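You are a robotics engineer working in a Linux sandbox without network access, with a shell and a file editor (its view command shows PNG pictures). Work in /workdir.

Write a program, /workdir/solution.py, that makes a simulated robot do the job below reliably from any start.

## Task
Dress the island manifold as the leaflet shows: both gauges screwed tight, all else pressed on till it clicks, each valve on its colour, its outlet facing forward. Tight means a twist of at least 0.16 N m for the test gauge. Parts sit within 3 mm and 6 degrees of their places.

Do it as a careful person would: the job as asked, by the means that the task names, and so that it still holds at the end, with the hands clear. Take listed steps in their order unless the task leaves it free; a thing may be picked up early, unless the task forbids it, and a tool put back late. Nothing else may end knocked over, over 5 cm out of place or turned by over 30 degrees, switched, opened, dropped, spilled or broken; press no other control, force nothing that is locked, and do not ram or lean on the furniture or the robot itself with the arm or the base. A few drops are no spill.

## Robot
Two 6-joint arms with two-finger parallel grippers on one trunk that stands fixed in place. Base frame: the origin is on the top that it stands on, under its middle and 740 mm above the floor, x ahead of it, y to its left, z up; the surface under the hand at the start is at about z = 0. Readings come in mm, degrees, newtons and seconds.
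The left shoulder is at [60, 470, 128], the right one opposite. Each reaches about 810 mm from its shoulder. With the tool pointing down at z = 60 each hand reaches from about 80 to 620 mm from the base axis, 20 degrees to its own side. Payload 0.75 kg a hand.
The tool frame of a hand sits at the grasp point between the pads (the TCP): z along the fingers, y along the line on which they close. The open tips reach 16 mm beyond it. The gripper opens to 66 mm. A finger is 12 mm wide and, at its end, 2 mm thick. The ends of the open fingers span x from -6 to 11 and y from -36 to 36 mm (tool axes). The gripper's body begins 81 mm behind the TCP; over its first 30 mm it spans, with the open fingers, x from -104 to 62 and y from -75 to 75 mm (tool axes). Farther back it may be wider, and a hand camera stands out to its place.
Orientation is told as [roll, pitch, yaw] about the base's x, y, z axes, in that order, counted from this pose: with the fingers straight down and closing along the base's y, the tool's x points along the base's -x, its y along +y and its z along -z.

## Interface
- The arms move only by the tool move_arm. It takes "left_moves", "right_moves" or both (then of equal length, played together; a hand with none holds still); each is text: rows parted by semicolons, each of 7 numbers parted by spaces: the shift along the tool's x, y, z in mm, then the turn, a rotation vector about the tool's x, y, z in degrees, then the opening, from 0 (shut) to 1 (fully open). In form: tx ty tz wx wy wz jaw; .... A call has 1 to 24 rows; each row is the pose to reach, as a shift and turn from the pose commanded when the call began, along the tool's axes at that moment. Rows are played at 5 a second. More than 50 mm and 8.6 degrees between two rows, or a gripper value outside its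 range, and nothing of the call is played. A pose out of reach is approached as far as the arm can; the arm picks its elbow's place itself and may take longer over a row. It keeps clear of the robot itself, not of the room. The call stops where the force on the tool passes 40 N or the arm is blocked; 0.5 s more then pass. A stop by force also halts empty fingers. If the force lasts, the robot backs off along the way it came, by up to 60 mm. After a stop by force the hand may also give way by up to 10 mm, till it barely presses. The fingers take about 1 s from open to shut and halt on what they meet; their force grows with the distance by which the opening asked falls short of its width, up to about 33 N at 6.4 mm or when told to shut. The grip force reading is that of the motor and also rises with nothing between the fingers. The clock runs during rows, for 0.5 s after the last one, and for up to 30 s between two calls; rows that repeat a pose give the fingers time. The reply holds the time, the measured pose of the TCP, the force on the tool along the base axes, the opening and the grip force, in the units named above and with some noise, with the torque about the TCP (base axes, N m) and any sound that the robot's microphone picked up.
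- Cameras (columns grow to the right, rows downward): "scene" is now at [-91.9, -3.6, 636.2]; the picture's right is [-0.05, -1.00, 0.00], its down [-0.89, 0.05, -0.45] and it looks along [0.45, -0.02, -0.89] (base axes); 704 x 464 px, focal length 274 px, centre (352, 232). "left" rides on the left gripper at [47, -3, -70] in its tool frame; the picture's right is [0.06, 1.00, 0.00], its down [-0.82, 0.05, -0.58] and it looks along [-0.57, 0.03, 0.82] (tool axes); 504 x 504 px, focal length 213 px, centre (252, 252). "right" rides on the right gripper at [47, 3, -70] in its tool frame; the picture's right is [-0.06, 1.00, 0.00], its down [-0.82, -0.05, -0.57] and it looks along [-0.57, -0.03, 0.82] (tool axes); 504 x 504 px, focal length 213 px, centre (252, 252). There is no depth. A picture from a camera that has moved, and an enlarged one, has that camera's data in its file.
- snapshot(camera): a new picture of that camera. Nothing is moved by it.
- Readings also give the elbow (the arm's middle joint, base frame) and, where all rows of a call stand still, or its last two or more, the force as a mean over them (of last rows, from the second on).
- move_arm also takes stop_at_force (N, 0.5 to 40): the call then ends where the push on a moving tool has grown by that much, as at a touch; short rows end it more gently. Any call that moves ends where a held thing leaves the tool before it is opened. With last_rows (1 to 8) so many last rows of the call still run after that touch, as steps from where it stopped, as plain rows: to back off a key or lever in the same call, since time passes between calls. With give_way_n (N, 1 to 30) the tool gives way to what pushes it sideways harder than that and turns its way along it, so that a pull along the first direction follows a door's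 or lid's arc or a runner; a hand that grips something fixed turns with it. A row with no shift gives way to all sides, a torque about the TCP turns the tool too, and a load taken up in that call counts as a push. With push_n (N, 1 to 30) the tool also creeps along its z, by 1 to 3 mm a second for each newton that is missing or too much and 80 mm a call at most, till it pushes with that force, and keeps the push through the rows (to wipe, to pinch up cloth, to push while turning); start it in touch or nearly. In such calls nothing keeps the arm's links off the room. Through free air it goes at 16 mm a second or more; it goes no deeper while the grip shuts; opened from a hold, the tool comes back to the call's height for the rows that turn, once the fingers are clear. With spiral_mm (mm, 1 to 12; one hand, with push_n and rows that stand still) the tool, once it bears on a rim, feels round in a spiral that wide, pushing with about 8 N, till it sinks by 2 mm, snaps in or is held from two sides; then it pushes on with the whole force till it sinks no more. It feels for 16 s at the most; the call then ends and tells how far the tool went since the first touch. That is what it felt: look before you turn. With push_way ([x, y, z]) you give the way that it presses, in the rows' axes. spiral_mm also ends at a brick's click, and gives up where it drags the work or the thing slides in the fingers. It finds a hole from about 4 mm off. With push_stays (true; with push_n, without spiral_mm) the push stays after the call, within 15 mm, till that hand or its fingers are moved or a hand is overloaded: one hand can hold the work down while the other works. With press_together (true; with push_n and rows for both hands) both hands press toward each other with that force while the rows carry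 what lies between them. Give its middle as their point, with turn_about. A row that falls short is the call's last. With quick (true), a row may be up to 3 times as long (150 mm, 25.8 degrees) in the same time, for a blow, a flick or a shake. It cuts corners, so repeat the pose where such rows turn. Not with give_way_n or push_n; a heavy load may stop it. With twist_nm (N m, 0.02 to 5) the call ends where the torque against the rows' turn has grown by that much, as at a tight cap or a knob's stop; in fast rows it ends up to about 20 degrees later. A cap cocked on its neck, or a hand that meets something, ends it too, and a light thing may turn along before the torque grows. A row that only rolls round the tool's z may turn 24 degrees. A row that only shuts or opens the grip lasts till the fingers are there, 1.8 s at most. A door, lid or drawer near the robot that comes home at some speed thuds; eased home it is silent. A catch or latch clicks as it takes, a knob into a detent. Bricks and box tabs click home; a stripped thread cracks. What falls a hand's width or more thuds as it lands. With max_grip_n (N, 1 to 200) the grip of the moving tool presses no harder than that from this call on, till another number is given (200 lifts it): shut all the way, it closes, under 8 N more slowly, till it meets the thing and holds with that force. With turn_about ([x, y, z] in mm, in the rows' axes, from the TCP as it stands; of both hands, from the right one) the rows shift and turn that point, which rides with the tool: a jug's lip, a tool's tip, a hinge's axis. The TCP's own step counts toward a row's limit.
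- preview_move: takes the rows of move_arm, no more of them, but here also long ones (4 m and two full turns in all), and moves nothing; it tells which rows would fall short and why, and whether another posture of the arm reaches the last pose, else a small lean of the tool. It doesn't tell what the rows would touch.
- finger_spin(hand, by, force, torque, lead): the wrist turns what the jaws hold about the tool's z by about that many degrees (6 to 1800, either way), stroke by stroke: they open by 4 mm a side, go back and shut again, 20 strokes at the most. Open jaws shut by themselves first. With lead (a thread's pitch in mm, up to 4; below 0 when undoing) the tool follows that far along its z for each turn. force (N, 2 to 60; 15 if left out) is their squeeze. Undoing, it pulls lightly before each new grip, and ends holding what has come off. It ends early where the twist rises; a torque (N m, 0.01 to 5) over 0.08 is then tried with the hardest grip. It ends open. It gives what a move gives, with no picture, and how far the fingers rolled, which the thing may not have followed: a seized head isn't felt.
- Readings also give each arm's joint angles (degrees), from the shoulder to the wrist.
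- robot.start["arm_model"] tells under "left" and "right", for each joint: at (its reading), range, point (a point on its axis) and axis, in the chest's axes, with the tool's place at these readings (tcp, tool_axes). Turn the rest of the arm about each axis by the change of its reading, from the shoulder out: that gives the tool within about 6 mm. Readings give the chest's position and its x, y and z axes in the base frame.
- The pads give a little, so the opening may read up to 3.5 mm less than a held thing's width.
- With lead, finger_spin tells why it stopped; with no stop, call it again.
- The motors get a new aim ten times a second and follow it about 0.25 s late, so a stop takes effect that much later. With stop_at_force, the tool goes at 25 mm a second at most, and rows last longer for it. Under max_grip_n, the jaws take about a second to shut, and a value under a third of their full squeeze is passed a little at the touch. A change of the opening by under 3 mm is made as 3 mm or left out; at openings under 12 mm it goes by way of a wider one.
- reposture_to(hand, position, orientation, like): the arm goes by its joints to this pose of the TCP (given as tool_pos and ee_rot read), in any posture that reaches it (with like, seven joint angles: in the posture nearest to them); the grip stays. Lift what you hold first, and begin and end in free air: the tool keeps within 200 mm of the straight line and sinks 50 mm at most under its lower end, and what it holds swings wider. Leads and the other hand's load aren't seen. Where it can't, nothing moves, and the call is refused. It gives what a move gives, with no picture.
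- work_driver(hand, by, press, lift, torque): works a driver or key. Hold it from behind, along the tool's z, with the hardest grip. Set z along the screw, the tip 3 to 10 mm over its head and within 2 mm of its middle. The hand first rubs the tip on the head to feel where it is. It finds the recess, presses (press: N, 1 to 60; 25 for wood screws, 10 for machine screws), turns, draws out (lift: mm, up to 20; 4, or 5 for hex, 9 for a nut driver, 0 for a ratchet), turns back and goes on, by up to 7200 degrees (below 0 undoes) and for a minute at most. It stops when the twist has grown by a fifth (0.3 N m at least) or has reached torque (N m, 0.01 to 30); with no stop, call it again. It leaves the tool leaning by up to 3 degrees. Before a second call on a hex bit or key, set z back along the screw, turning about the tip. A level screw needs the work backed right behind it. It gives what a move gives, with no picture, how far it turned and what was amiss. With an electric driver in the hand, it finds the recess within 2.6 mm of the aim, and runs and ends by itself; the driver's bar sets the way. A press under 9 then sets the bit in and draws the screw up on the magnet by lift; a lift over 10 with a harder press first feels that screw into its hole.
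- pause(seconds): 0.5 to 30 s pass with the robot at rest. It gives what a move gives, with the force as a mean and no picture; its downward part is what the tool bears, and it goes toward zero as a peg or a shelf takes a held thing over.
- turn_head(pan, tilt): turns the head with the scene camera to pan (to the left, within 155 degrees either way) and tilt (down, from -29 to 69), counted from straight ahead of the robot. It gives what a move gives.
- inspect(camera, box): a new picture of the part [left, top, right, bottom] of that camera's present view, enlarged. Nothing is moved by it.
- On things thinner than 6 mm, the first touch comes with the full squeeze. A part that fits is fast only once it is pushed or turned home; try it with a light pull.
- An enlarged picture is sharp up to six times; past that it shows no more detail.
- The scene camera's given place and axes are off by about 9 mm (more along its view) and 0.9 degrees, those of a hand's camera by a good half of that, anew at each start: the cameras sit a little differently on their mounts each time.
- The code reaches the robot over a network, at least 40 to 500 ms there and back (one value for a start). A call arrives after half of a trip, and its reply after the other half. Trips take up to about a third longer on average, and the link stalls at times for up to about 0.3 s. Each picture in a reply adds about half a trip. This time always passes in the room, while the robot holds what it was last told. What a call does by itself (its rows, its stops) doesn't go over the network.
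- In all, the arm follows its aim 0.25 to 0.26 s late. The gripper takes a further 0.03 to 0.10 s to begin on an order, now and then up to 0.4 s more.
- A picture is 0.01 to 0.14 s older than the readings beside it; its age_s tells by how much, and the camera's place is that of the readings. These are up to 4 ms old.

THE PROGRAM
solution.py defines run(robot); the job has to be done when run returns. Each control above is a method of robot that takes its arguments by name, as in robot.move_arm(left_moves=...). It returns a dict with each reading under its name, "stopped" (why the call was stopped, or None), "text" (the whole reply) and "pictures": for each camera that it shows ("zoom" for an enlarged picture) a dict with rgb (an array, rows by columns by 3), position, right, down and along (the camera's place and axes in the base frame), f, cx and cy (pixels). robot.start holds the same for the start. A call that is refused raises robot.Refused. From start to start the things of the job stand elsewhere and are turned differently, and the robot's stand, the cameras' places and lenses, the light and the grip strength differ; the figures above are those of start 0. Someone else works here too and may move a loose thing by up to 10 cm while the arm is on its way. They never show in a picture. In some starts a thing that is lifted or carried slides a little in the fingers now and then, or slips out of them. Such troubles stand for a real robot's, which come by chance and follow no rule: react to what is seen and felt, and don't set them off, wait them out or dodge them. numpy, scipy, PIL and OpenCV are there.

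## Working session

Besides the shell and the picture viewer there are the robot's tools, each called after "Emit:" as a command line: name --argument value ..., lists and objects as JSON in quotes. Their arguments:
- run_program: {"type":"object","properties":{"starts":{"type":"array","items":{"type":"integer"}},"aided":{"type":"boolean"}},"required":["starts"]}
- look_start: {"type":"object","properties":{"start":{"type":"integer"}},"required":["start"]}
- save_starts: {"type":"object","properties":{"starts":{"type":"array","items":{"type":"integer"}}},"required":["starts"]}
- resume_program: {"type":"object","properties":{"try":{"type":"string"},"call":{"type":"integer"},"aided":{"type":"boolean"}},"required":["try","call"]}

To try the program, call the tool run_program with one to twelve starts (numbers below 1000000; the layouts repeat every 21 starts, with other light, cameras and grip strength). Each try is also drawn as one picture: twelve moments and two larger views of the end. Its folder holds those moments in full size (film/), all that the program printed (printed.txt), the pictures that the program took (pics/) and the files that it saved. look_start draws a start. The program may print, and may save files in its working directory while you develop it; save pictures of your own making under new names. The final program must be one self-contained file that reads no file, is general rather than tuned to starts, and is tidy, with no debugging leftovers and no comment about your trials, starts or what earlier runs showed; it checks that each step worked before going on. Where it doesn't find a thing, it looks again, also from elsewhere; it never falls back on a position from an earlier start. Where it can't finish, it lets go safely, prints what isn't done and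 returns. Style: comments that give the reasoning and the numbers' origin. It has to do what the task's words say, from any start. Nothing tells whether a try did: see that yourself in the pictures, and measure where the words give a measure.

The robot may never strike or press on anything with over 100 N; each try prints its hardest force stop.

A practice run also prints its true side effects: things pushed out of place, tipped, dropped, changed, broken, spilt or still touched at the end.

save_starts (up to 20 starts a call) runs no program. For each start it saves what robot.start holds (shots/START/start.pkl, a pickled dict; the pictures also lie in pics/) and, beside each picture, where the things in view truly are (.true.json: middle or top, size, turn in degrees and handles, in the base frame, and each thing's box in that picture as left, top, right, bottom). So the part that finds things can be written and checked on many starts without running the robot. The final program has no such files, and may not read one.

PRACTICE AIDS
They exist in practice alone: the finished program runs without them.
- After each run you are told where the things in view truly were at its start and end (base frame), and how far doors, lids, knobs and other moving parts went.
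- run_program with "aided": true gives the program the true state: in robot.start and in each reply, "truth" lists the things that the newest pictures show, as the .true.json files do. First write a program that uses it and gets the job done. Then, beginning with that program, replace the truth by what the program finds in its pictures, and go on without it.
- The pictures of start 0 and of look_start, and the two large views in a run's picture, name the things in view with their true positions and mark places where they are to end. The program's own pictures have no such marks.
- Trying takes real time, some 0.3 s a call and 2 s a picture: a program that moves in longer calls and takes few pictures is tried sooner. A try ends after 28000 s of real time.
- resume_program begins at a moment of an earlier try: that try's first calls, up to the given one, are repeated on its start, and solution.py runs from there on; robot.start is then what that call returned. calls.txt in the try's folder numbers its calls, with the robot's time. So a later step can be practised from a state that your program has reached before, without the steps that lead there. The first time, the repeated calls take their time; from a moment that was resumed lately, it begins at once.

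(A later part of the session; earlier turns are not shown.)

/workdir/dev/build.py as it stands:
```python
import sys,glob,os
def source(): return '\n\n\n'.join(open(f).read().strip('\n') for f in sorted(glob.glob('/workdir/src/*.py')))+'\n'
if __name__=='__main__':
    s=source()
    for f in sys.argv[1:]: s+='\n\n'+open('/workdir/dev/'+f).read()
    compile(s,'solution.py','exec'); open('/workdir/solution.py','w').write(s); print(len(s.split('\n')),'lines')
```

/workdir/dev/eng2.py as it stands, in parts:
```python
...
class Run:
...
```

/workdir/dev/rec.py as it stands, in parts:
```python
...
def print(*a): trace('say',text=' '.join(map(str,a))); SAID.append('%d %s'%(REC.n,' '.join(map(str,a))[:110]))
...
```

```bash
cd /workdir; cat src/j_plan.py src/f_arm.py
```

```text
# --------------------------------------------------------------------------------------------------
# Planning: which hand takes a part, how, and by what way it gets to its seat. A part goes there
# directly, or from hand to hand, or it is first set down where it can be taken better.
# Choices are rated in one measure of cost; an easy pick or fit costs about 5, an impossible one inf.
# --------------------------------------------------------------------------------------------------

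TAKE_PLAY, LEAVE_PLAY = 7, 4        # how far from a part each finger is opened to take it and to let it go
# In a tight place one finger goes down closer to the part, or even wedges it aside: that finger's play, and the cost of it.
TIGHT_PLAYS = ((3, 8), (-1.5, 30))
LIFT = 45                           # how far a part is lifted straight up; that gets a pipe out of its block
EXTRA_STEP = 30                     # the cost of a handover, or of setting a part down and taking it again
STUCK = 300                         # costs above this stand for places from which no way to the seat is known yet

# hold: the tool's pose in the part's frame; width: the part's between the pads; gap: the opening on the way in.
Pick = collections.namedtuple("Pick", "cost arm hold width gap", defaults=(np.inf, None, None, None, None))


def cheapest(*choices):
    return min(choices, key=lambda choice: choice[0])


def stand_off(kind, holds):
    """How far back along its z the tool has to be for its tips to be well clear of the part."""
    x, _, z = np.moveaxis(carry(inv(holds), kind.balls[:, :3]), -1, 0)
    return 36 - np.min(np.where(np.abs(x) < 28, z, 0), -1)


def fitting_tilts(kind):
    """How far a part may lean in the hand that fits it, away from the hand's camera and toward it.

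    A gauge is screwed by the wrist's roll. A cap that leans toward the camera hides its mouth and shows too few edges."""
    return {GAUGE: (0, 0), CAP: (45, 15)}.get(kind, (45, 45))


class Grasps:
    """The ways to hold a kind of part: the fingers close across its axis, at any tilt and any spin round it."""

    def __init__(self, kind):
        self.spins = np.arange(0, 360, 7.5)
        rank, self.tilt, self.spin = grid(range(len(kind.holds)), range(-165, 181, 15), self.spins).T
        height = np.take(kind.holds, rank.astype(int))
        pad = shift(z=7) if kind is GAUGE else PAD                  # a gauge has to be on the axis that the wrist rolls about
        self.holds = shift(z=height) @ rot_z(self.spin) @ rot_y(180 + self.tilt) @ inv(pad)
        self.width = np.array([2 * kind.radius_between(h - 6, h + 6) for h in height])
        self.back, free = stand_off(kind, self.holds), np.ones(len(height), bool)
        for back, play in ((0, 2), (0, TAKE_PLAY), (12, LEAVE_PLAY), (24, LEAVE_PLAY)):
            balls = carry_balls(self.holds[free] @ shift(z=-back), gripper_balls(self.width[free] + 2 * play))
            free[free] = clearance(balls, kind.solids, 2.0) > 1.5
        self.cost = np.where(free, 2 * rank, np.inf)
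        # Held anywhere but on its flats, a valve's hexagon turns to them under the push, and the outlet with it.
        self.on_hexagon = bool(kind.outlet) & (height > 40)
        away, toward = fitting_tilts(kind)
        self.fits = (free & (rank < kind.fits) & (self.tilt >= -away) & (self.tilt <= toward)
                     & (self.spin % np.where(self.on_hexagon, 60, 15) == np.where(self.on_hexagon, 30, 0)))

    def beside(self, hold, width):
        """The cost of each fitting grasp while the other hand has the part."""
        cost, near = np.full(len(self.holds), np.inf), np.flatnonzero(self.fits)
        for back, gap in ((0, width), (0, width + 2 * TAKE_PLAY), (20, width)):
            balls = carry_balls(self.holds[near] @ shift(z=-back), gripper_balls(self.width[near] + 2 * TAKE_PLAY))
            room = clearance(balls, gripper_solids(hold, gap), 15.0)
            cost[near] = np.where(room > 5, np.maximum(60 / np.maximum(room, 5), np.nan_to_num(cost[near], posinf=0)), np.inf)
            near = near[room > 5]
        return cost

    @functools.cache
    def beside_grasp(self, index):
        return self.beside(self.holds[index], self.width[index])

    def distinct(self, cost, count):
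        """The cheapest grasps, one for each height and tilt."""
        table = cost.reshape(-1, len(self.spins))
        rows = [row for row in np.argsort(table.min(1))[:count] if np.isfinite(table[row].min())]
        return [row * len(self.spins) + table[row].argmin() for row in rows]


grasps_of = functools.cache(Grasps)


def tips_height(tools, gap):
    return tools[:, 2, 3] + 3 * tools[:, 2, 0] + 16 * tools[:, 2, 2] - 4 * np.abs(tools[:, 2, 0]) - (gap / 2 + 2) * np.abs(tools[:, 2, 1])


def rate(world, arm, tools, gap, back, solids, strict=True, wanted=True):
    """The cost of working at each tool pose. A part goes in and out straight up and down, the empty hand along its z by back.

    Plans are strict, so that a grip that comes out a little askew still serves."""
    cost, tilt = np.full(len(tools), np.inf), angle_between(tools[:, :3, 2], -Z)
    gap = np.minimum(np.broadcast_to(gap, len(tools)), FULL_GAP)
    index = np.flatnonzero(wanted & (tilt < (50 if strict else 62)) & (tips_height(tools, gap) > (1 if strict else -1)))
    behind = tools[index] @ shift(z=-np.broadcast_to(back, len(tools))[index])
    joints = arm.joints_at(np.array([tools[index], behind, shift(z=LIFT) @ tools[index]]))
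    reach, room = joint_room(joints).min(0) + (-2 if strict else 3), np.full(len(index), np.inf)
    for way_point in joints[:2]:
        good = (reach > 0) & (room > 0)
        clear = world.room(arm, way_point[good], solids[1:], gap[index[good]])          # the first solid is the bench
        room[good] = np.minimum(room[good], clear + (-1 if strict else 1))
    good = (reach > 0) & (room > 0)
    cost[index[good]] = 60 / (room[good] + 1) + 60 / (reach[good] + 4) + (tilt[index[good]] / 15) ** 2
    return cost


def fitting_cost(world, part, homes):
    """The cost of fitting the held part at each of these poses. A gauge can be screwed only if it is on the wrist's axis."""
    off_axis = angle_between(part.grip[:3, 2], -Z) > 4 or norm(carry(part.grip, (0, 0, 36))[:2]) > 4
    if (part.kind is GAUGE and off_axis) or bearing(-part.grip[2, 2], part.grip[0, 2]) > fitting_tilts(part.kind)[1] + 15:
        return np.full(len(homes), np.inf)
    hold = inv(part.grip)
    return rate(world, part.hand, homes @ hold, part.width + 2 * LEAVE_PLAY, stand_off(part.kind, hold), world.solids(), False)


def seat_pose(world, seat):
    return world.manifold @ seat.pose


def off_board(world, place):
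    """How far a place is from the manifold's board, seen from above."""
    return norm(np.maximum(np.abs(carry(inv(world.manifold), place)[:2]) - (89, 200), 0))


class Planner:
    """Plans for one part and its seat; the seats before that one count as filled."""

    def __init__(self, world, part, seat):
        self.world, self.part, self.seat, self.grasps = world, part, seat, grasps_of(part.kind)
        filled = [other.seat for other in world.parts]
        self.to_come = [solid.moved(seat_pose(world, other)) for other in SEATS[:SEATS.index(seat)] if other not in filled
                        for solid in other.kind.solids]
        self.solids = world.solids(part)

    def fit_cost(self):
        """For each arm, the cost of fitting the part with each grasp."""
        grasps, costs = self.grasps, {}
        for arm in self.world.arms:
            cost = grasps.cost + rate(self.world, arm, seat_pose(self.world, self.seat) @ grasps.holds, grasps.width + 2 * LEAVE_PLAY,
                                      grasps.back, self.solids + self.to_come, wanted=grasps.fits)
            if not self.part.kind.outlet:                           # a round part may go on at any spin
                cost = cost.reshape(-1, len(grasps.spins)).min(1).repeat(len(grasps.spins))
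            costs[arm] = cost
        return costs

    def picks(self, arm, pose, solids):
        """For each grasp, the best way to come by it at that pose: a Pick of arrays."""
        grasps, best = self.grasps, None
        floor = BOARD_TOP * (off_board(self.world, (pose @ self.part.kind.middle)[:3, 3]) == 0)
        wanted = np.isfinite(grasps.cost) & (grasps.spin % (15 if on_end(pose) else 7.5) == 0)
        for play, extra, side in [(TAKE_PLAY, 0, 0), *((*tight, side) for tight in TIGHT_PLAYS for side in (-1, 1))]:
            if best and best.cost.min() < extra + 8:
                break
            holds, gap = grasps.holds @ shift(y=side * (TAKE_PLAY - play) / 2), grasps.width + TAKE_PLAY + play
            # A hand that leans stays back, so that its lower tip clears the bench; the part is then held nearer the tips.
            back = np.clip(1.1 * (floor + 2.2 - tips_height(pose @ holds, gap)), 0, 5.5)
            holds = holds @ shift(z=-back)
            cost = grasps.cost + extra + 1.5 * back + rate(self.world, arm, pose @ holds, gap, grasps.back, solids, wanted=wanted)
            for failed in (tool for hand, tool in self.part.failed if hand is arm):
                miss = to_step(inv(failed) @ pose @ holds)
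                cost += 40 * ((norm(miss[:, :3], axis=1) < 25) & (norm(miss[:, 3:], axis=1) < 25))
            best = best or Pick(cost, [arm] * len(cost), holds, grasps.width, gap)
            better = cost < best.cost
            best.cost[better], best.hold[better], best.gap[better] = cost[better], holds[better], gap[better]
        return best

    def best_pick(self, pose, solids):
        """The pick of the best way from pose to the seat without setting the part down, with the whole way's cost."""
        best = Pick()
        for arm in self.world.arms:
            picks, taker_cost = self.picks(arm, pose, solids), self.fit_cost[self.world.other(arm)]
            total = picks.cost + self.fit_cost[arm]
            for index in self.grasps.distinct(picks.cost, 12):
                if picks.cost[index] + EXTRA_STEP + taker_cost.min() < min(best.cost, total.min()):
                    handed = picks.cost[index] + EXTRA_STEP + np.min(taker_cost + self.grasps.beside_grasp(index))
                    total[index] = min(total[index], handed)
            best = cheapest(best, Pick(total.min(), *(field[total.argmin()] for field in picks[1:])))
        return best

    def prospect(self, pose):
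        """The cost from a place on; where no way is known, a part is better off upright and between the arms."""
        return min(self.best_pick(pose, self.solids + self.to_come).cost, STUCK + angle_between(pose[:3, 2], Z) + abs(pose[1, 3]) / 4)

    def spots(self):
        """Free places on the bench, the roomy and near ones first."""
        places = grid(range(90, 500, 25), range(-400, 401, 25), [20])
        room = clearance(np.c_[places, 0 * places[:, 0]][:, None], self.solids[1:], 90.0)
        order = np.argsort(0.1 * norm(places - self.part.place, axis=1) - room)
        spots = []
        for place in places[order[room[order] > self.part.kind.radius + 22]]:
            if all(norm(place - other) > 45 for other in spots):
                spots.append(place)
        return spots

    def best_put(self, picks, strict=True):
        """Which of the picks, and which resting pose to set the part down in, lead on best: cost, pick and pose."""
        kind, best = self.part.kind, (np.inf, Pick(), None)
        rests = [rest for rest in kind.rests if not in_block(kind, rest) and rest[2, 2] > self.part.pose[2, 2] - 0.5]
        for count, spot in enumerate(self.spots() if picks else []):
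            for rest in rests:
                spins = rot_z([0] if kind.outlet else range(0, 360, 10))
                poses = (turned_rests(kind, rest, spot, range(0, 360, 15))[:, None] @ spins).reshape(-1, 4, 4)
                puts = [pick.cost + rate(self.world, pick.arm, poses @ pick.hold, pick.width + 2 * LEAVE_PLAY,
                                         stand_off(kind, pick.hold), self.solids, strict) for pick in picks]
                choice, turn = np.unravel_index(np.argmin(puts), np.shape(puts))
                cost = puts[choice][turn] + EXTRA_STEP + 0.5 * count
                if cost + 10 < best[0]:
                    best = cheapest(best, (cost + self.prospect(rested(kind, poses[turn])), picks[choice], poses[turn]))
            if best[0] < min(pick.cost for pick in picks) + 60 + 6 * count:      # the longer the search, the less choosy
                break
        return best

    def pick_to_move(self):
        choices = []
        for arm in self.world.arms:
            picks = self.picks(arm, self.part.pose, self.solids)
            choices += [Pick(*(field[index] for field in picks)) for index in self.grasps.distinct(picks.cost, 8)]
        cost, pick, _ = self.best_put(choices)
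        return pick._replace(cost=cost)

    def pick(self):
        best = self.best_pick(self.part.pose, self.solids)
        return best if best.cost < 90 else cheapest(best, self.pick_to_move())

    def ease(self, solids):
        return min(self.picks(arm, self.part.pose, solids).cost.min() for arm in self.world.arms)

    def walled_in(self):
        """Whether the parts that are fitted before it would make the part much harder to take."""
        lasting = self.world.solids(*self.world.loose)
        return off_board(self.world, self.part.place) < 120 and self.ease(lasting + self.to_come) > self.ease(lasting) + 15

    def blocker(self):
        """The loose part that is most in the way of taking this one, if any is."""
        near = [other for other in self.world.loose if other is not self.part and norm(other.place - self.part.place) < 130]
        if near and self.ease(self.world.solids(self.part, *near)) + 40 < self.ease(self.solids):
            return min(near, key=lambda other: (self.ease(self.world.solids(self.part, other)), norm(other.place - self.part.place)))
        return None

    def fit(self):
        """Cost and spin with which the holding hand can fit the part."""
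        spins = rot_z([0] if self.part.kind.outlet else range(0, 360, 15))
        cost = fitting_cost(self.world, self.part, seat_pose(self.world, self.seat) @ spins)
        return cost.min(), spins[cost.argmin()]

    def handover(self):
        """The other hand's pick, and the part's pose in the air for it."""
        world, part, grasps = self.world, self.part, self.grasps
        giver, taker = part.hand, world.other(part.hand)
        cost = self.fit_cost[taker] + grasps.beside(inv(part.grip), part.width)
        # In front of the manifold, and rather low, where a part that slips doesn't fall far.
        x, y, z, heading, slope, spin = grid((150, 230), (-70, 0, 70), (130, 200, 270), range(0, 360, 30), (0, 30, 60, 90), range(0, 360, 30)).T
        poses = shift(x, y, z) @ rot_z(heading) @ rot_y(slope) @ rot_z(spin) @ inv(part.kind.middle)
        way = shift(z=[0, -60])
        gives = giver.joints_at((poses @ inv(part.grip))[:, None] @ way)
        reached = joint_room(gives).min(1) > 5
        poses, gives, effort = poses[reached], gives[reached], 150 / joint_room(gives[reached]).min(1) + z[reached] / 40
        found = []
        for index in (index for index in np.argsort(cost)[:10] if np.isfinite(cost[index])):
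            takes = taker.joints_at((poses @ grasps.holds[index])[:, None] @ way)
            reach = joint_room(takes).min(1)
            found += [(cost[index] + effort[i] + 150 / reach[i], index, i, takes[i]) for i in np.flatnonzero(reach > 5)]
        for _, index, i, takes in sorted(found, key=lambda choice: choice[0]):
            if all(world.room(arm, joints, self.solids, FULL_GAP).min() > TRAVEL_ROOM + 4 for arm, joints in ((giver, gives[i]), (taker, takes))):
                width = grasps.width[index]
                return Pick(cost[index] + EXTRA_STEP, taker, grasps.holds[index], width, width + 2 * TAKE_PLAY), poses[i]
        return Pick(), None
# --------------------------------------------------------------------------------------------------
# An arm. It is steered in true poses: its readings and commands are off by the joints' offsets, which
# are measured on the manifold, and its commands also have to make up for sag and friction.
# --------------------------------------------------------------------------------------------------

# All four are measured from the difference between commanded and read joint angles.
SAG_PER_M = np.array([0, 1.6, 1.8, 6, 2, 0])                # degrees per metre of the hand's lever
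ELBOW_SAG_PER_M = 1.8                                       # the same, for the elbow's lever about the shoulder
FRICTION = np.array([0.1, 0.55, 0.47, 0.1, 0.25, 0.15])     # degrees by which a moving joint trails
STIFFNESS = np.array([5, 6.5, 6.5, 1.5, 1.35, 1])           # N m per degree
CAMERA_AT = {"left": (47.25, -2.8, -69.9), "right": (47.25, 2.8, -69.9)}
ROW_MM, ROW_DEGREES, ROWS = 45, 8, 24                       # just inside the limits of move_arm
# Shares of a last approach, row by row. A joint that arrives fast ends anywhere within its friction; one that creeps in
# ends at the same edge of it each time.
CREEP = np.array([0, 0.5, 0.75, 0.87, 0.93, 0.97, 1, 1])


def levers(shoulder, joints, link, point):
    """The shift of a link's point for each joint's turn, in metres per radian."""
    nudged = joints[..., None, :] + 0.01 * np.r_[np.zeros((1, 6)), np.eye(6)]
    places = (arm_links(shoulder, nudged)[link] @ shift(*point))[..., :3, 3]
    return (places[..., 1:, :] - places[..., :1, :]) / np.radians(10)


def row_text(steps, jaw):
    return ";".join(" ".join(f"{value:.3f}" for value in (*step, jaw)) for step in steps)


class Arm:
    def __init__(self, robot, name):
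        self.robot, self.name, self.shoulder = robot, name, shift(*SHOULDERS[name])
        self.side = np.sign(SHOULDERS[name][1])
        self.offsets, self.trim, self.way, self.jaw, self.clicks = np.zeros(6), np.zeros(6), np.ones(6), 1.0, 0
        self.note(robot.start)
        # Rows count from the robot's last command, so that is kept here too; age is how many calls ago it was last sure.
        self.command, self.age = self.read, np.inf
        camera = camera_pose(robot.start["pictures"][name])
        self.given_mount = inv(self.read) @ camera
        self.given_mount[:3, 3] = CAMERA_AT[name]
        self.mount = self.given_mount
        # The readings of the tool's place and of its camera's place differ by a fixed fraction of a mm.
        self.bias = shift(*(self.read @ self.given_mount - camera)[:3, 3])

    def note(self, reply):
        roll, pitch, yaw = reply[f"{self.name}_ee_rot"]
        self.read = shift(*reply[f"{self.name}_tool_pos"]) @ rot_z(yaw) @ rot_y(pitch) @ rot_x(roll) @ rot_y(180)
        self.gap, self.force, self.stopped = reply[f"{self.name}_finger_gap"], reply[f"{self.name}_force"], reply.get("stopped")
        self.clicks += any(line.startswith("heard") and "snap" in line for line in reply.get("text", "").splitlines())

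    def joints_at(self, tool):
        return arm_joints(self.shoulder, tool)

    def tool_at(self, joints):
        return arm_links(self.shoulder, joints)[2]

    @property
    def joints(self):
        return self.joints_at(self.read) + self.offsets

    @property
    def tool(self):
        return self.tool_at(self.joints)

    def read_joints(self, picture):
        return self.joints_at(self.bias @ camera_pose(picture) @ inv(self.given_mount))

    def aim(self, joints):
        """The joint angles to command so that the arm comes to the given ones."""
        sag = (SAG_PER_M * levers(self.shoulder, joints, 2, (0, 0, -100))[..., 2]
               + ELBOW_SAG_PER_M * levers(self.shoulder, joints, 0, UPPER_ARM)[..., 2])
        return joints - self.offsets + sag + self.trim

    def send(self, poses, **options):
        """Play commanded poses as rows. False if the robot stopped them."""
        for first in range(0, len(poses), ROWS):
            rows = poses[first:first + ROWS]
            reply = self.robot.move_arm(**{f"{self.name}_moves": row_text(to_step(inv(self.command) @ rows), self.jaw)}, **options)
            self.note(reply)
            self.command, self.age = rows[-1], self.age + 1
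            if self.stopped or "out of reach" in reply["text"]:
                self.command, self.age = self.tool_at(self.aim(self.joints)), np.inf
                self.stopped = self.stopped or "out of reach"
                return False
        return True

    def insist(self, went):
        if not went:
            raise Trouble(f"the {self.name} arm was stopped: {self.stopped}")

    def sync(self):
        """The robot's command is known only roughly after a stop, and drifts over many calls: set it anew, in free air."""
        if self.age > 20:
            goal = self.tool_at(self.aim(self.joints))
            angles = Rotation.from_matrix((goal @ rot_y(180))[:3, :3]).as_euler("xyz", degrees=True)
            swing, lean, bend, twist, pitch, roll = self.joints_at(goal).tolist()
            like = [-self.side * swing, lean, 0, bend, -self.side * twist, pitch, -self.side * roll]
            with contextlib.suppress(self.robot.Refused):
                self.note(self.robot.reposture_to(hand=self.name, position=goal[:3, 3].tolist(), orientation=angles.tolist(), like=like))
                self.command, self.age = goal, 0

    def rows_along(self, aims, step):
        """Rows that lead from the present command through the aims, straight in joint angles."""
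        corners = np.r_[[self.joints_at(self.command)], aims]
        fine = np.concatenate([corners[:1]] + [np.linspace(a, b, 13)[1:] for a, b in zip(corners, corners[1:])])
        poses = self.tool_at(fine)
        hops = to_step(inv(poses[:-1]) @ poses[1:])
        effort = np.r_[0, np.cumsum(np.maximum(norm(hops[:, :3], axis=1) / step, norm(hops[:, 3:], axis=1) / ROW_DEGREES) + 1e-6)]
        stops = np.linspace(0, effort[-1], int(effort[-1]) + 2)[1:]
        return self.tool_at(np.stack([np.interp(stops, effort, angles) for angles in fine.T], -1))

    def follow(self, path, step=ROW_MM, way=None):
        """Go through true joint angles. Each joint is aimed ahead by its friction, in its last direction or in way."""
        path = np.atleast_2d(path)
        check_reach(path)
        if way is None:
            way = np.clip(np.diff(np.r_[[self.joints], path], axis=0) / FRICTION, -1, 1)
        rows = self.rows_along(self.aim(path) + FRICTION * way, step)
        return self.send(np.r_[rows, rows[-1:]])

    def line(self, goal):
        """Joint angles along the straight line to a true pose."""
        step = to_step(inv(self.tool) @ goal)
        count = int(max(norm(step[:3]) / 20, norm(step[3:]) / 5)) + 1
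        return self.joints_at(self.tool @ from_step(np.arange(1, count + 1)[:, None] / count * step))

    def slide(self, goal, step=15):
        """Go straight toward a true pose, as far as the arm reaches that way."""
        path = self.line(goal)
        path = path[np.minimum.accumulate(joint_room(path)) > -5]
        if len(path):
            self.insist(self.follow(path, step))

    def creep_to(self, joints):
        """A joint sticks within its friction, so all are backed off and come in anew from the same side."""
        check_reach(joints)
        back, there = self.aim(joints) + np.array([-(FRICTION + 0.25), FRICTION]) * self.way
        self.insist(self.send(np.r_[self.rows_along([back], 20), self.tool_at(back + CREEP[:, None] * (there - back))]))

    def settle(self, goal, direction, tolerance, point=SAME):
        """Bring the tool's point to its place at goal, ready to go on in direction without a sideways lurch."""
        joints, behind = self.joints_at(np.array([goal, shift(*(-6 * direction)) @ goal]))
        self.way = np.where(np.abs(joints - behind) > 0.05, np.sign(joints - behind), self.way)
        if not self.trim.any():                             # the first miss is the largest: have it where it touches nothing
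            self.creep_to(behind)
            self.trim = np.clip(behind - self.joints, -2.5, 2.5)
        for count in range(4):
            if count:                                       # a part of each miss is chance, so only a part is made up for
                self.trim = np.clip(self.trim + 0.6 * (joints - self.joints), -2.5, 2.5)
            self.creep_to(joints)
            miss = ((self.tool - goal) @ point)[:3, 3]
            trace("settle", count=count, miss=miss, tolerance=tolerance, trim=self.trim, turn=to_step(inv(goal) @ self.tool)[3:])
            if norm(np.cross(miss, direction)) < tolerance and abs(miss @ direction) < 2:
                break

    def advance(self, goal, step, push=0.0):
        """Go on from a settled pose. To push down, each joint is aimed ahead by as much as that force bends it."""
        joints = self.joints_at(goal)
        check_reach(joints)
        bend = levers(self.shoulder, joints, 2, PAD[:3, 3]) @ (-push * Z) / STIFFNESS
        rows = self.rows_along([self.aim(joints) + FRICTION * self.way + bend], step)
        return self.send(np.r_[rows, rows[-1:]])

    def roll(self, angle, step, sink=0.0, **options):
        """Roll the wrist alone, and go along the tool's z by sink. Returns how far it rolled, and whether a twist stopped it."""
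        count = int(np.ceil(abs(angle) / step))
        shares, command, before = np.arange(1, count + 1) / count, self.command, self.joints[5]
        went = self.send(command @ shift(z=sink * shares) @ rot_z(angle * shares), **options)
        rolled = self.joints[5] - before
        if not went and "torque" in self.stopped:
            # A stop makes the measured pose the command, which would let the hand sag: give it back what held it up.
            self.command = self.read
            self.send(np.array([command @ shift(z=sink * rolled / angle) @ rot_z(rolled)] * 2))
            return rolled, True
        self.insist(went)
        return rolled, False

    def set_jaw(self, gap, **options):
        self.jaw = float(np.clip(gap / FULL_GAP, 0, 1))
        self.send(np.array([self.command] * 2), **options)
```

```bash
cd /workdir/dev; export OMP_NUM_THREADS=1 OPENBLAS_NUM_THREADS=1; python3 ana.py 029_start37 | grep -v "no free way" | grep -v "set_down white valve .28, 84, 12.  . calls 0" | tail -22 | cut -c1-200; python3 ana.py 029_start37 | grep -n "no free way" | head -3;  cat ana.py; cat eng2.py
```

```text
704 1326 hand_over white valve [28, 84, 12] ('right', 43) | calls 0 pics 0 sim 0 cpu 0
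706 1331 hand_over white valve [28, 84, 12] ('right', 43) | calls 0 pics 0 sim 0 cpu 0
709 1336 hand_over white valve [28, 84, 12] ('right', 43) | calls 0 pics 0 sim 0 cpu 1
712 1342 hand_over white valve [28, 84, 12] ('right', 43) | calls 0 pics 0 sim 0 cpu 0
715 1347 hand_over white valve [28, 84, 12] ('right', 43) | calls 0 pics 0 sim 0 cpu 0
718 1352 hand_over white valve [28, 84, 12] ('right', 43) | calls 0 pics 0 sim 0 cpu 0
721 1357 hand_over white valve [28, 84, 12] ('right', 43) | calls 0 pics 0 sim 0 cpu 0
723 1361 hand_over white valve [28, 84, 12] ('right', 43) | calls 0 pics 0 sim 0 cpu 0
725 1365 hand_over white valve [28, 84, 12] ('right', 43) | calls 0 pics 0 sim 0 cpu 0
727 1368 hand_over white valve [28, 84, 12] ('right', 43) | calls 0 pics 0 sim 0 cpu 0
729 1372 hand_over white valve [28, 84, 12] ('right', 43) | calls 0 pics 0 sim 0 cpu 0
731 1376 hand_over white valve [28, 84, 12] ('right', 43) | calls 0 pics 0 sim 0 cpu 0
733 1380 hand_over white valve [28, 84, 12] ('right', 43) | calls 0 pics 0 sim 0 cpu 0
735 1384 hand_over white valve [28, 84, 12] ('right', 43) | calls 0 pics 0 sim 0 cpu 0
800 1537 hand_over white valve [28, 84, 12] ('right', 43) | calls 0 pics 0 sim 0 cpu 0
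801 1539 hand_over white valve [28, 84, 12] ('right', 43) | calls 0 pics 0 sim 0 cpu 0
802 1541 hand_over white valve [28, 84, 12] ('right', 43) | calls 0 pics 0 sim 0 cpu 0
803 1544 hand_over white valve [28, 84, 12] ('right', 43) | calls 0 pics 0 sim 0 cpu 0
804 1546 hand_over white valve [28, 84, 12] ('right', 43) | calls 0 pics 0 sim 0 cpu 0
805 1548 hand_over white valve [28, 84, 12] ('right', 43) | calls 0 pics 0 sim 0 cpu 0
806 1551 hand_over white valve [28, 84, 12] ('right', 43) | calls 0 pics 0 sim 0 cpu 0
841 SAY Not done: front white valve, back red handwheel on the red valve, back red handwheel on the yellow valve, front blue handwheel on the blue valve, fron | calls 0 pics 0
37:704 SAY front white valve: the right arm finds no free way | calls 2 pics 0
39:706 SAY front white valve: the right arm finds no free way | calls 3 pics 0
41:709 SAY front white valve: the right arm finds no free way | calls 3 pics 0
import sys,pickle,collections,glob,numpy as np
np.set_printoptions(suppress=True,precision=1,linewidth=190)
def A(x): return np.round(np.asarray(x,float),1).tolist()
def load(d):
    d=glob.glob('/workdir/runs/'+d)[0]
    return pickle.load(open(d+'/log.pkl','rb')),pickle.load(open(d+'/trace.pkl','rb'))
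def actions(d):
    L,T=load(d); ev=[t for t in T if t['tag'] in('do','say')]
    for a,b in zip(ev,ev[1:]+[T[-1]]):
        pics=sum(len(e['pics']) for e in L[a['n']:b['n']])
        if a['tag']=='say': print(a['n'],'SAY',a['text'][:150],'| calls',b['n']-a['n'],'pics',pics); continue
        p=[x for x in a['args'] if isinstance(x,dict)]
        print(a['n'],'%4.0f'%a['t'],a['what'],a['kind'],np.round(a['place']).astype(int).tolist(),(p[0]['arm'],round(float(p[0]['cost']))) if p else '','| calls',b['n']-a['n'],'pics',pics,'sim %.0f cpu %.0f'%(b['t']-a['t'],b['cpu']-a['cpu']))
def detail(d,n0,n1,skip=('view','move')):
    L,T=load(d)
    for t in T:
        if n0<=t['n']<=n1 and t['tag'] not in skip:
            o={}
            for k,v in t.items():
                if k in('tag','n','t','cpu','state','args'): continue
                if isinstance(v,np.ndarray): o[k]=A(v[:3,3]) if v.shape==(4,4) else A(v)
                elif isinstance(v,(float,np.floating)): o[k]=round(float(v),2)
                elif isinstance(v,tuple): o[k]=[round(float(x),2) for x in v]
                elif isinstance(v,np.integer): o[k]=int(v)
                else: o[k]=v
            print(t['n'],t['tag'],' '.join(f'{k}={v}' for k,v in o.items()))
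if __name__=='__main__':
    if len(sys.argv)==2: actions(sys.argv[1])
    else: detail(sys.argv[1],int(sys.argv[2]),int(sys.argv[3]))
import sys,time,pickle,glob,json,os
sys.path.insert(0,'/workdir/dev')
import build
exec(compile(build.source(),'/workdir/dev/_src.py','exec')); open('/workdir/dev/_src.py','w').write(build.source())
from tools import *
np.set_printoptions(suppress=True,precision=2,linewidth=170)
class Shot:
    def __init__(s,k): s.start=pickle.load(open(f'/workdir/shots/{k}/start.pkl','rb'))
    def snapshot(s,camera): return s.start
    def inspect(s,camera,box): return {'pictures':{'zoom':s.start['pictures']['scene']}}
def show(view,k=1):
    im=np.clip(view.colour*150,0,255).astype(np.uint8)
    return cv2.resize(im,None,fx=k,fy=k,interpolation=cv2.INTER_CUBIC)
def overlay(view,things,others=[],k=2,reach=3,im=None):
    im=show(view,k) if im is None else im
    P,n,m=expected_edges(things,view,others)
    if len(P):
        u=view.project(P); o=find_edges(view,u,n,m,reach)
        for a,b in zip(u,o): cv2.circle(im,tuple(((a+.5)*k*16-8).astype(int).tolist()),14,(0,255,0) if abs(b)<1.3 else ((255,0,255) if np.isfinite(b) else (0,255,255)),-1,cv2.LINE_AA,4)
    return im
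def wire(im,view,things,k=1,col=(0,255,255)):
    for s,p in things:
        P=carry(p,s.contour(carry(inv(p),view.eye))[0]); P=P[(P-view.eye)@view.pose[:3,2]>10]
        for a in view.project(P):
            if np.abs(a).max()<3000: cv2.circle(im,tuple(((a+.5)*k).astype(int).tolist()),1,col,-1)
    return im
KN={k.name:k for k in KINDS}
def kind_of(n):
    n=n.replace(' banded','').replace('test ','').replace('water hammer ','').replace(' supply','').replace('brass stop end','cap')
    return KN.get(n)
class Run:
    def __init__(s,d):
        s.d=d=d if '/' in d else glob.glob(f'/workdir/runs/{d}')[0]
        s.L=load(d); s.T=pickle.load(open(d+'/trace.pkl','rb')); s.start=pickle.load(open(d+'/start.pkl','rb'))
        s.views=[t for t in s.T if t['tag']=='view']; s.byn={t['n']:t for t in s.views}
    def world(s,st):
        w=World.__new__(World); w.robot=None; w.arms=[]
        for n,d in st['arms'].items():
            a=Arm.__new__(Arm); a.__dict__.update(d); w.arms.append(a)
        w.__dict__.update(st['world']); w.parts=[]
        A={a.name:a for a in w.arms}
        w.phantoms=[(KN[k],p) for k,p in getattr(w,'phantoms',[])]; w.lost=list(getattr(w,'lost',[]))
        for d in st['parts']:
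            p=Part(None,None); p.__dict__.update(d); p.kind=KN[d['kind']]; p.seat=None if d['seat'] is None else SEATS[d['seat']]
            p.hand=A.get(d['hand']); p.failed=[(A[a],t) for a,t in d.get('failed',[])]; w.parts.append(p)
        return w
    def pic(s,n):
        p=dict(list(s.L[n-1]['pics'].values())[0]); p['rgb']=np.array(Image.open(p['file']).convert('RGB')); return p
    def view(s,n,cal=None):
        t=s.byn[n]; w=s.world(t['state']); p=s.pic(n); cam=t['camera']
        if cal is not None:
            for a,b in zip(w.arms,cal.arms): a.offsets,a.mount=b.offsets,b.mount
            w.scene_fix,w.manifold,w.leaflet=cal.scene_fix,cal.manifold,cal.leaflet
        class R:
            def snapshot(self,camera): return {'pictures':{camera:p}}
        w.robot=R()
        v=w.look_scene() if cam=='scene' else w.look(w.arms[cam=='right']); v.w=w; v.n=n; v.cam=cam; v.rgb=p['rgb']; return v
    def truth(s):
        th={}
        for e in [s.start]+s.L:
            for t in e.get('truth') or []: th[(t['name'],tuple(t['centre']))]=t
        return list(th.values())
def truth_poses(t):
    k=kind_of(t['name']); x,y,z=t['centre']
    if 'valve' in k.name: return [shift(x,y)@rot_z(t['yaw'])@r@shift(-7.4,0,1) for r in k.rests[:2]]
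    if k is ARRESTER: return [shift(x,y)@rot_z(t['yaw'])@k.rests[0]]
    return [shift(x,y)@k.rests[0]]
def trace(*a,**k): pass
```

```bash
cd /workdir/dev; export OMP_NUM_THREADS=1 OPENBLAS_NUM_THREADS=1; python3 ana.py 029_start37 | sed -n 28,40p | cut -c1-200; python3 ana.py 029_start37 680 706 | cut -c1-250; cat > t50.py <<'E'
from eng2 import *
r=Run('029_start37')
for e in r.L[690:712]:
    print(e['n'],e['name'],e['stack'][-3:],e.get('stopped'),[e.get(k) for k in('left_tool_pos','right_tool_pos','right_joint angles')], e['text'][:0])
E
python3 t50.py | cut -c1-260
```

```text
565 1055 take blue valve [288, 187, 12] ('left', 53) | calls 9 pics 3 sim 18 cpu 2
574 1073 hand_over blue valve [288, 187, 12] ('right', 45) | calls 20 pics 5 sim 39 cpu 2
594 1112 fit_part blue valve [288, 187, 12]  | calls 28 pics 8 sim 47 cpu 8
622 1160 take green valve [390, 377, 12] ('left', 49) | calls 11 pics 3 sim 23 cpu 2
633 1183 hand_over green valve [391, 378, 12] ('right', 43) | calls 29 pics 5 sim 61 cpu 2
662 1244 fit_part green valve [391, 378, 12]  | calls 23 pics 8 sim 35 cpu 7
685 1279 take white valve [29, 81, 12] ('right', 83) | calls 8 pics 1 sim 22 cpu 5
693 1301 take white valve [30, 81, 12] ('left', 95) | calls 11 pics 3 sim 26 cpu 4
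704 1326 hand_over white valve [28, 84, 12] ('right', 43) | calls 0 pics 0 sim 0 cpu 0
704 SAY front white valve: the right arm finds no free way | calls 2 pics 0
706 1331 hand_over white valve [28, 84, 12] ('right', 43) | calls 0 pics 0 sim 0 cpu 0
706 SAY front white valve: the right arm finds no free way | calls 3 pics 0
709 1336 hand_over white valve [28, 84, 12] ('right', 43) | calls 0 pics 0 sim 0 cpu 1
680 press push=26 miss=[-0.4, 0.5, -0.5] force=[0.3, -0.8, 20.1] clicks=1 stopped=None
685 sight near=[0.77, 475.0] far=[0.88, 782.0] pose=[316.2, -37.8, 0.3] far_pose=[315.9, -36.9, 0.6] doubt=[0.1, 0.1, 0.3, 0.1, 0.1, 0.0]
685 seated kind=green valve share=0.75 count=187 miss=[0.2, 0.3, -0.3, 0.4, -0.4, 1.7] doubt=[0.2, 0.2, 0.2, 0.3, 0.3, 0.4] votes=1.25
685 do what=take kind=white valve place=[28.9, 81.0, 12.5]
689 other kind=red handwheel ev=0.62 shows=46.48 place=[152.4, 37.2, 9.5]
689 locate kind=white valve ev=0.72 shows=1643.18 share=0.76 count=168 pose=[-1.6, 78.8, 14.1] before=[-2.8, 79.3, 14.1]
691 settle count=0 miss=[0.0, 0.2, 0.6] tolerance=1 trim=[0.0, 0.2, -0.2, -0.1, 0.1, 0.2] turn=[-0.3, 0.0, 0.3]
692 reached miss=[2.4, 1.6, -8.6, 0.0, -0.3, -0.0] force=[1.1, 3.1, 4.1]
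693 do what=take kind=white valve place=[30.2, 80.6, 12.5]
697 locate kind=white valve ev=0.53 shows=1578.31 share=0.8 count=191 pose=[-4.1, 88.6, 14.1] before=[-1.6, 78.8, 14.1]
699 settle count=0 miss=[0.1, -0.9, 0.0] tolerance=1 trim=[0.1, -0.0, 0.2, 0.1, -0.1, -0.3] turn=[-0.2, 0.1, -0.1]
700 reached miss=[1.1, 0.0, 0.3, 0.1, -0.1, 0.0] force=[1.7, 7.7, 4.0]
701 locate kind=white valve ev=0.72 shows=1578.31 share=0.77 count=219 pose=[-3.4, 87.1, 14.1] before=[-4.1, 88.6, 14.1]
704 held kind=white valve share=0.84 count=224 grip=[-10.6, 0.0, 12.3] before=[-9.3, 0.3, 8.9] doubt=[0.1, 0.1, 0.2, 0.7, 0.5, 0.3] tool=[5.6, 89.4, 68.3]
704 do what=hand_over kind=white valve place=[28.2, 83.6, 12.5]
704 say text=front white valve: the right arm finds no free way
704 trouble where=Traceback (most recent call last):
  File "solution.py", line 2426, in attempt
    step(world, *arguments)
    ~~~~^^^^^^^^^^^^^^^^^^^
  File "solution.py", line 2521, in next_move
    def next_move(world,seat): trace('move',seat=seat.name,state=state(world)); _next(world,seat)
                                                                                ~~~~~^^^^^^^^^^^^
  File "solution.py", line 2392, in next_move
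    bring_on(world, held, seat)
    ~~~~~~~~^^^^^^^^^^^^^^^^^^^
  File "solution.py", line 2348, in bring_on
    hand_over(world, part, pick, pose)
    ~~~~~~~~~^^^^^^^^^^^^^^^^^^^^^^^^^
  File "solution.py", line 2525, in g
    trace('do',what=name,kind=part.kind.name,place=part.place,args=[dict(x._asdict(),arm=x.arm.name) if isinstance(x,Pick) else getattr(x,'name',x) for x in a]); return f(world,part,*a)
                                                                                                                                                                         ~^^^^^^^^^^^^^^^
  File "solution.py", line 2025, in hand_over
    world.travel(giver, giver.joints_at(pose @ inv(part.grip)))
    ~~~~~~~~~~~~^^^^^^^^^^^^^^^^^^^^^^^^^^^^^^^^^^^^^^^^^^^^^^^
  File "solution.py", line 1162, in travel
    self.park(other)
    ~~~~~~~~~^^^^^^^
  File "solution.py", line 1180, in park
    self.travel(arm, self.parking(arm))
    ~~~~~~~~~~~^^^^^^^^^^^^^^^^^^^^^^^^
  File "solution.py", line 1165, in travel
    raise Trouble(f"the {arm.name} arm finds no free way")
<run_path>.Trouble: the right arm finds no free way

706 do what=hand_over kind=white valve place=[28.2, 83.6, 12.5]
706 say text=front white valve: the right arm finds no free way
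706 trouble where=Traceback (most recent call last):
  File "solution.py", line 2426, in attempt
    step(world, *arguments)
    ~~~~^^^^^^^^^^^^^^^^^^^
  File "solution.py", line 2521, in next_move
    def next_move(world,seat): trace('move',seat=seat.name,state=state(world)); _next(world,seat)
                                                                                ~~~~~^^^^^^^^^^^^
  File "solution.py", line 2392, in next_move
    bring_on(world, held, seat)
    ~~~~~~~~^^^^^^^^^^^^^^^^^^^
  File "solution.py", line 2348, in bring_on
    hand_over(world, part, pick, pose)
    ~~~~~~~~~^^^^^^^^^^^^^^^^^^^^^^^^^
  File "solution.py", line 2525, in g
    trace('do',what=name,kind=part.kind.name,place=part.place,args=[dict(x._asdict(),arm=x.arm.name) if isinstance(x,Pick) else getattr(x,'name',x) for x in a]); return f(world,part,*a)
                                                                                                                                                                         ~^^^^^^^^^^^^^^^
  File "solution.py", line 2025, in hand_over
    world.travel(giver, giver.joints_at(pose @ inv(part.grip)))
    ~~~~~~~~~~~~^^^^^^^^^^^^^^^^^^^^^^^^^^^^^^^^^^^^^^^^^^^^^^^
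  File "solution.py", line 1162, in travel
    self.park(other)
    ~~~~~~~~~^^^^^^^
  File "solution.py", line 1180, in park
    self.travel(arm, self.parking(arm))
    ~~~~~~~~~~~^^^^^^^^^^^^^^^^^^^^^^^^
  File "solution.py", line 1165, in travel
    raise Trouble(f"the {arm.name} arm finds no free way")
<run_path>.Trouble: the right arm finds no free way

691 move_arm ['settle', 'creep_to', 'send'] None [[270.3, 492.6, 282.6], [54.4, 79.4, 40.2], [75.8, 51.4, 0.0, 55.8, 44.8, 85.6, 55.3]] 
692 move_arm ['reach_for', 'advance', 'send'] None [[270.2, 492.6, 282.6], [22.6, 82.2, 15.2], [79.1, 52.6, 0.0, 58.3, 45.5, 80.8, 54.4]] 
693 move_arm ['slide', 'follow', 'send'] None [[270.2, 492.6, 282.6], [67.7, 76.3, 41.4], [74.5, 52.5, 0.0, 53.5, 44.1, 88.5, 56.0]] 
694 move_arm ['travel', 'follow', 'send'] None [[278.3, 295.2, 169.6], [68.2, 76.8, 44.4], [74.5, 52.3, 0.0, 53.3, 44.0, 88.5, 56.0]] 
695 move_arm ['travel', 'follow', 'send'] None [[-5.0, 98.1, 206.6], [68.2, 77.1, 44.9], [74.5, 52.2, 0.0, 53.3, 44.0, 88.5, 56.0]] 
696 move_arm ['travel', 'follow', 'send'] None [[-2.1, 99.2, 57.6], [68.2, 77.1, 45.3], [74.5, 52.1, 0.0, 53.3, 44.0, 88.5, 56.0]] 
697 snapshot ['take', 'reach_for', 'look'] None [None, None, None] 
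698 move_arm ['settle', 'creep_to', 'send'] None [[0.7, 103.0, 52.3], [68.5, 77.0, 45.9], [74.4, 52.1, 0.0, 53.3, 44.0, 88.6, 56.0]] 
699 move_arm ['settle', 'creep_to', 'send'] None [[3.1, 100.1, 46.3], [68.5, 77.1, 46.4], [74.4, 52.0, 0.0, 53.3, 44.0, 88.6, 56.0]] 
700 move_arm ['reach_for', 'advance', 'send'] None [[8.6, 88.1, 25.1], [68.4, 77.0, 46.7], [74.4, 52.0, 0.0, 53.3, 44.0, 88.6, 56.0]] 
701 snapshot ['take', 'reach_for', 'look'] None [None, None, None] 
702 move_arm ['shut_on', 'set_jaw', 'send'] None [[8.0, 87.5, 25.3], [68.4, 77.1, 47.1], [74.4, 52.0, 0.0, 53.3, 44.0, 88.6, 56.0]] 
703 move_arm ['slide', 'follow', 'send'] None [[8.0, 88.6, 68.2], [68.6, 77.4, 47.5], [74.4, 51.9, 0.0, 53.3, 44.0, 88.6, 56.0]] 
704 snapshot ['g', 'take', 'look'] None [None, None, None] 
705 pause ['fill', 'attempt', 'recover'] None [[7.7, 88.0, 69.2], [68.6, 77.4, 48.0], [74.4, 51.9, 0.0, 53.3, 44.0, 88.6, 56.0]] 
706 move_arm ['slide', 'follow', 'send'] None [[8.2, 89.3, 88.3], [68.8, 77.4, 48.0], [74.4, 51.9, 0.0, 53.3, 44.0, 88.6, 56.0]] 
707 pause ['fill', 'attempt', 'recover'] None [[8.2, 88.5, 89.1], [68.9, 77.4, 48.3], [74.4, 51.8, 0.0, 53.3, 43.9, 88.6, 56.0]] 
708 move_arm ['slide', 'follow', 'send'] None [[8.3, 90.3, 108.2], [68.9, 77.4, 48.5], [74.4, 51.8, 0.0, 53.3, 43.9, 88.6, 56.0]] 
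709 move_arm ['slide', 'follow', 'send'] None [[8.2, 90.0, 108.7], [90.5, 75.0, 64.7], [72.2, 51.8, 0.0, 50.3, 43.7, 92.3, 56.9]] 
710 pause ['fill', 'attempt', 'recover'] None [[8.3, 89.7, 109.4], [90.6, 75.2, 64.7], [72.2, 51.8, 0.0, 50.2, 43.7, 92.3, 56.9]] 
711 move_arm ['slide', 'follow', 'send'] None [[8.6, 90.5, 127.6], [90.7, 75.3, 64.7], [72.2, 51.9, 0.0, 50.1, 43.7, 92.3, 56.9]] 
712 move_arm ['slide', 'follow', 'send'] None [[8.6, 90.3, 128.1], [92.4, 72.5, 72.3], [72.0, 53.3, 0.0, 46.2, 43.7, 96.5, 58.7]] 
```

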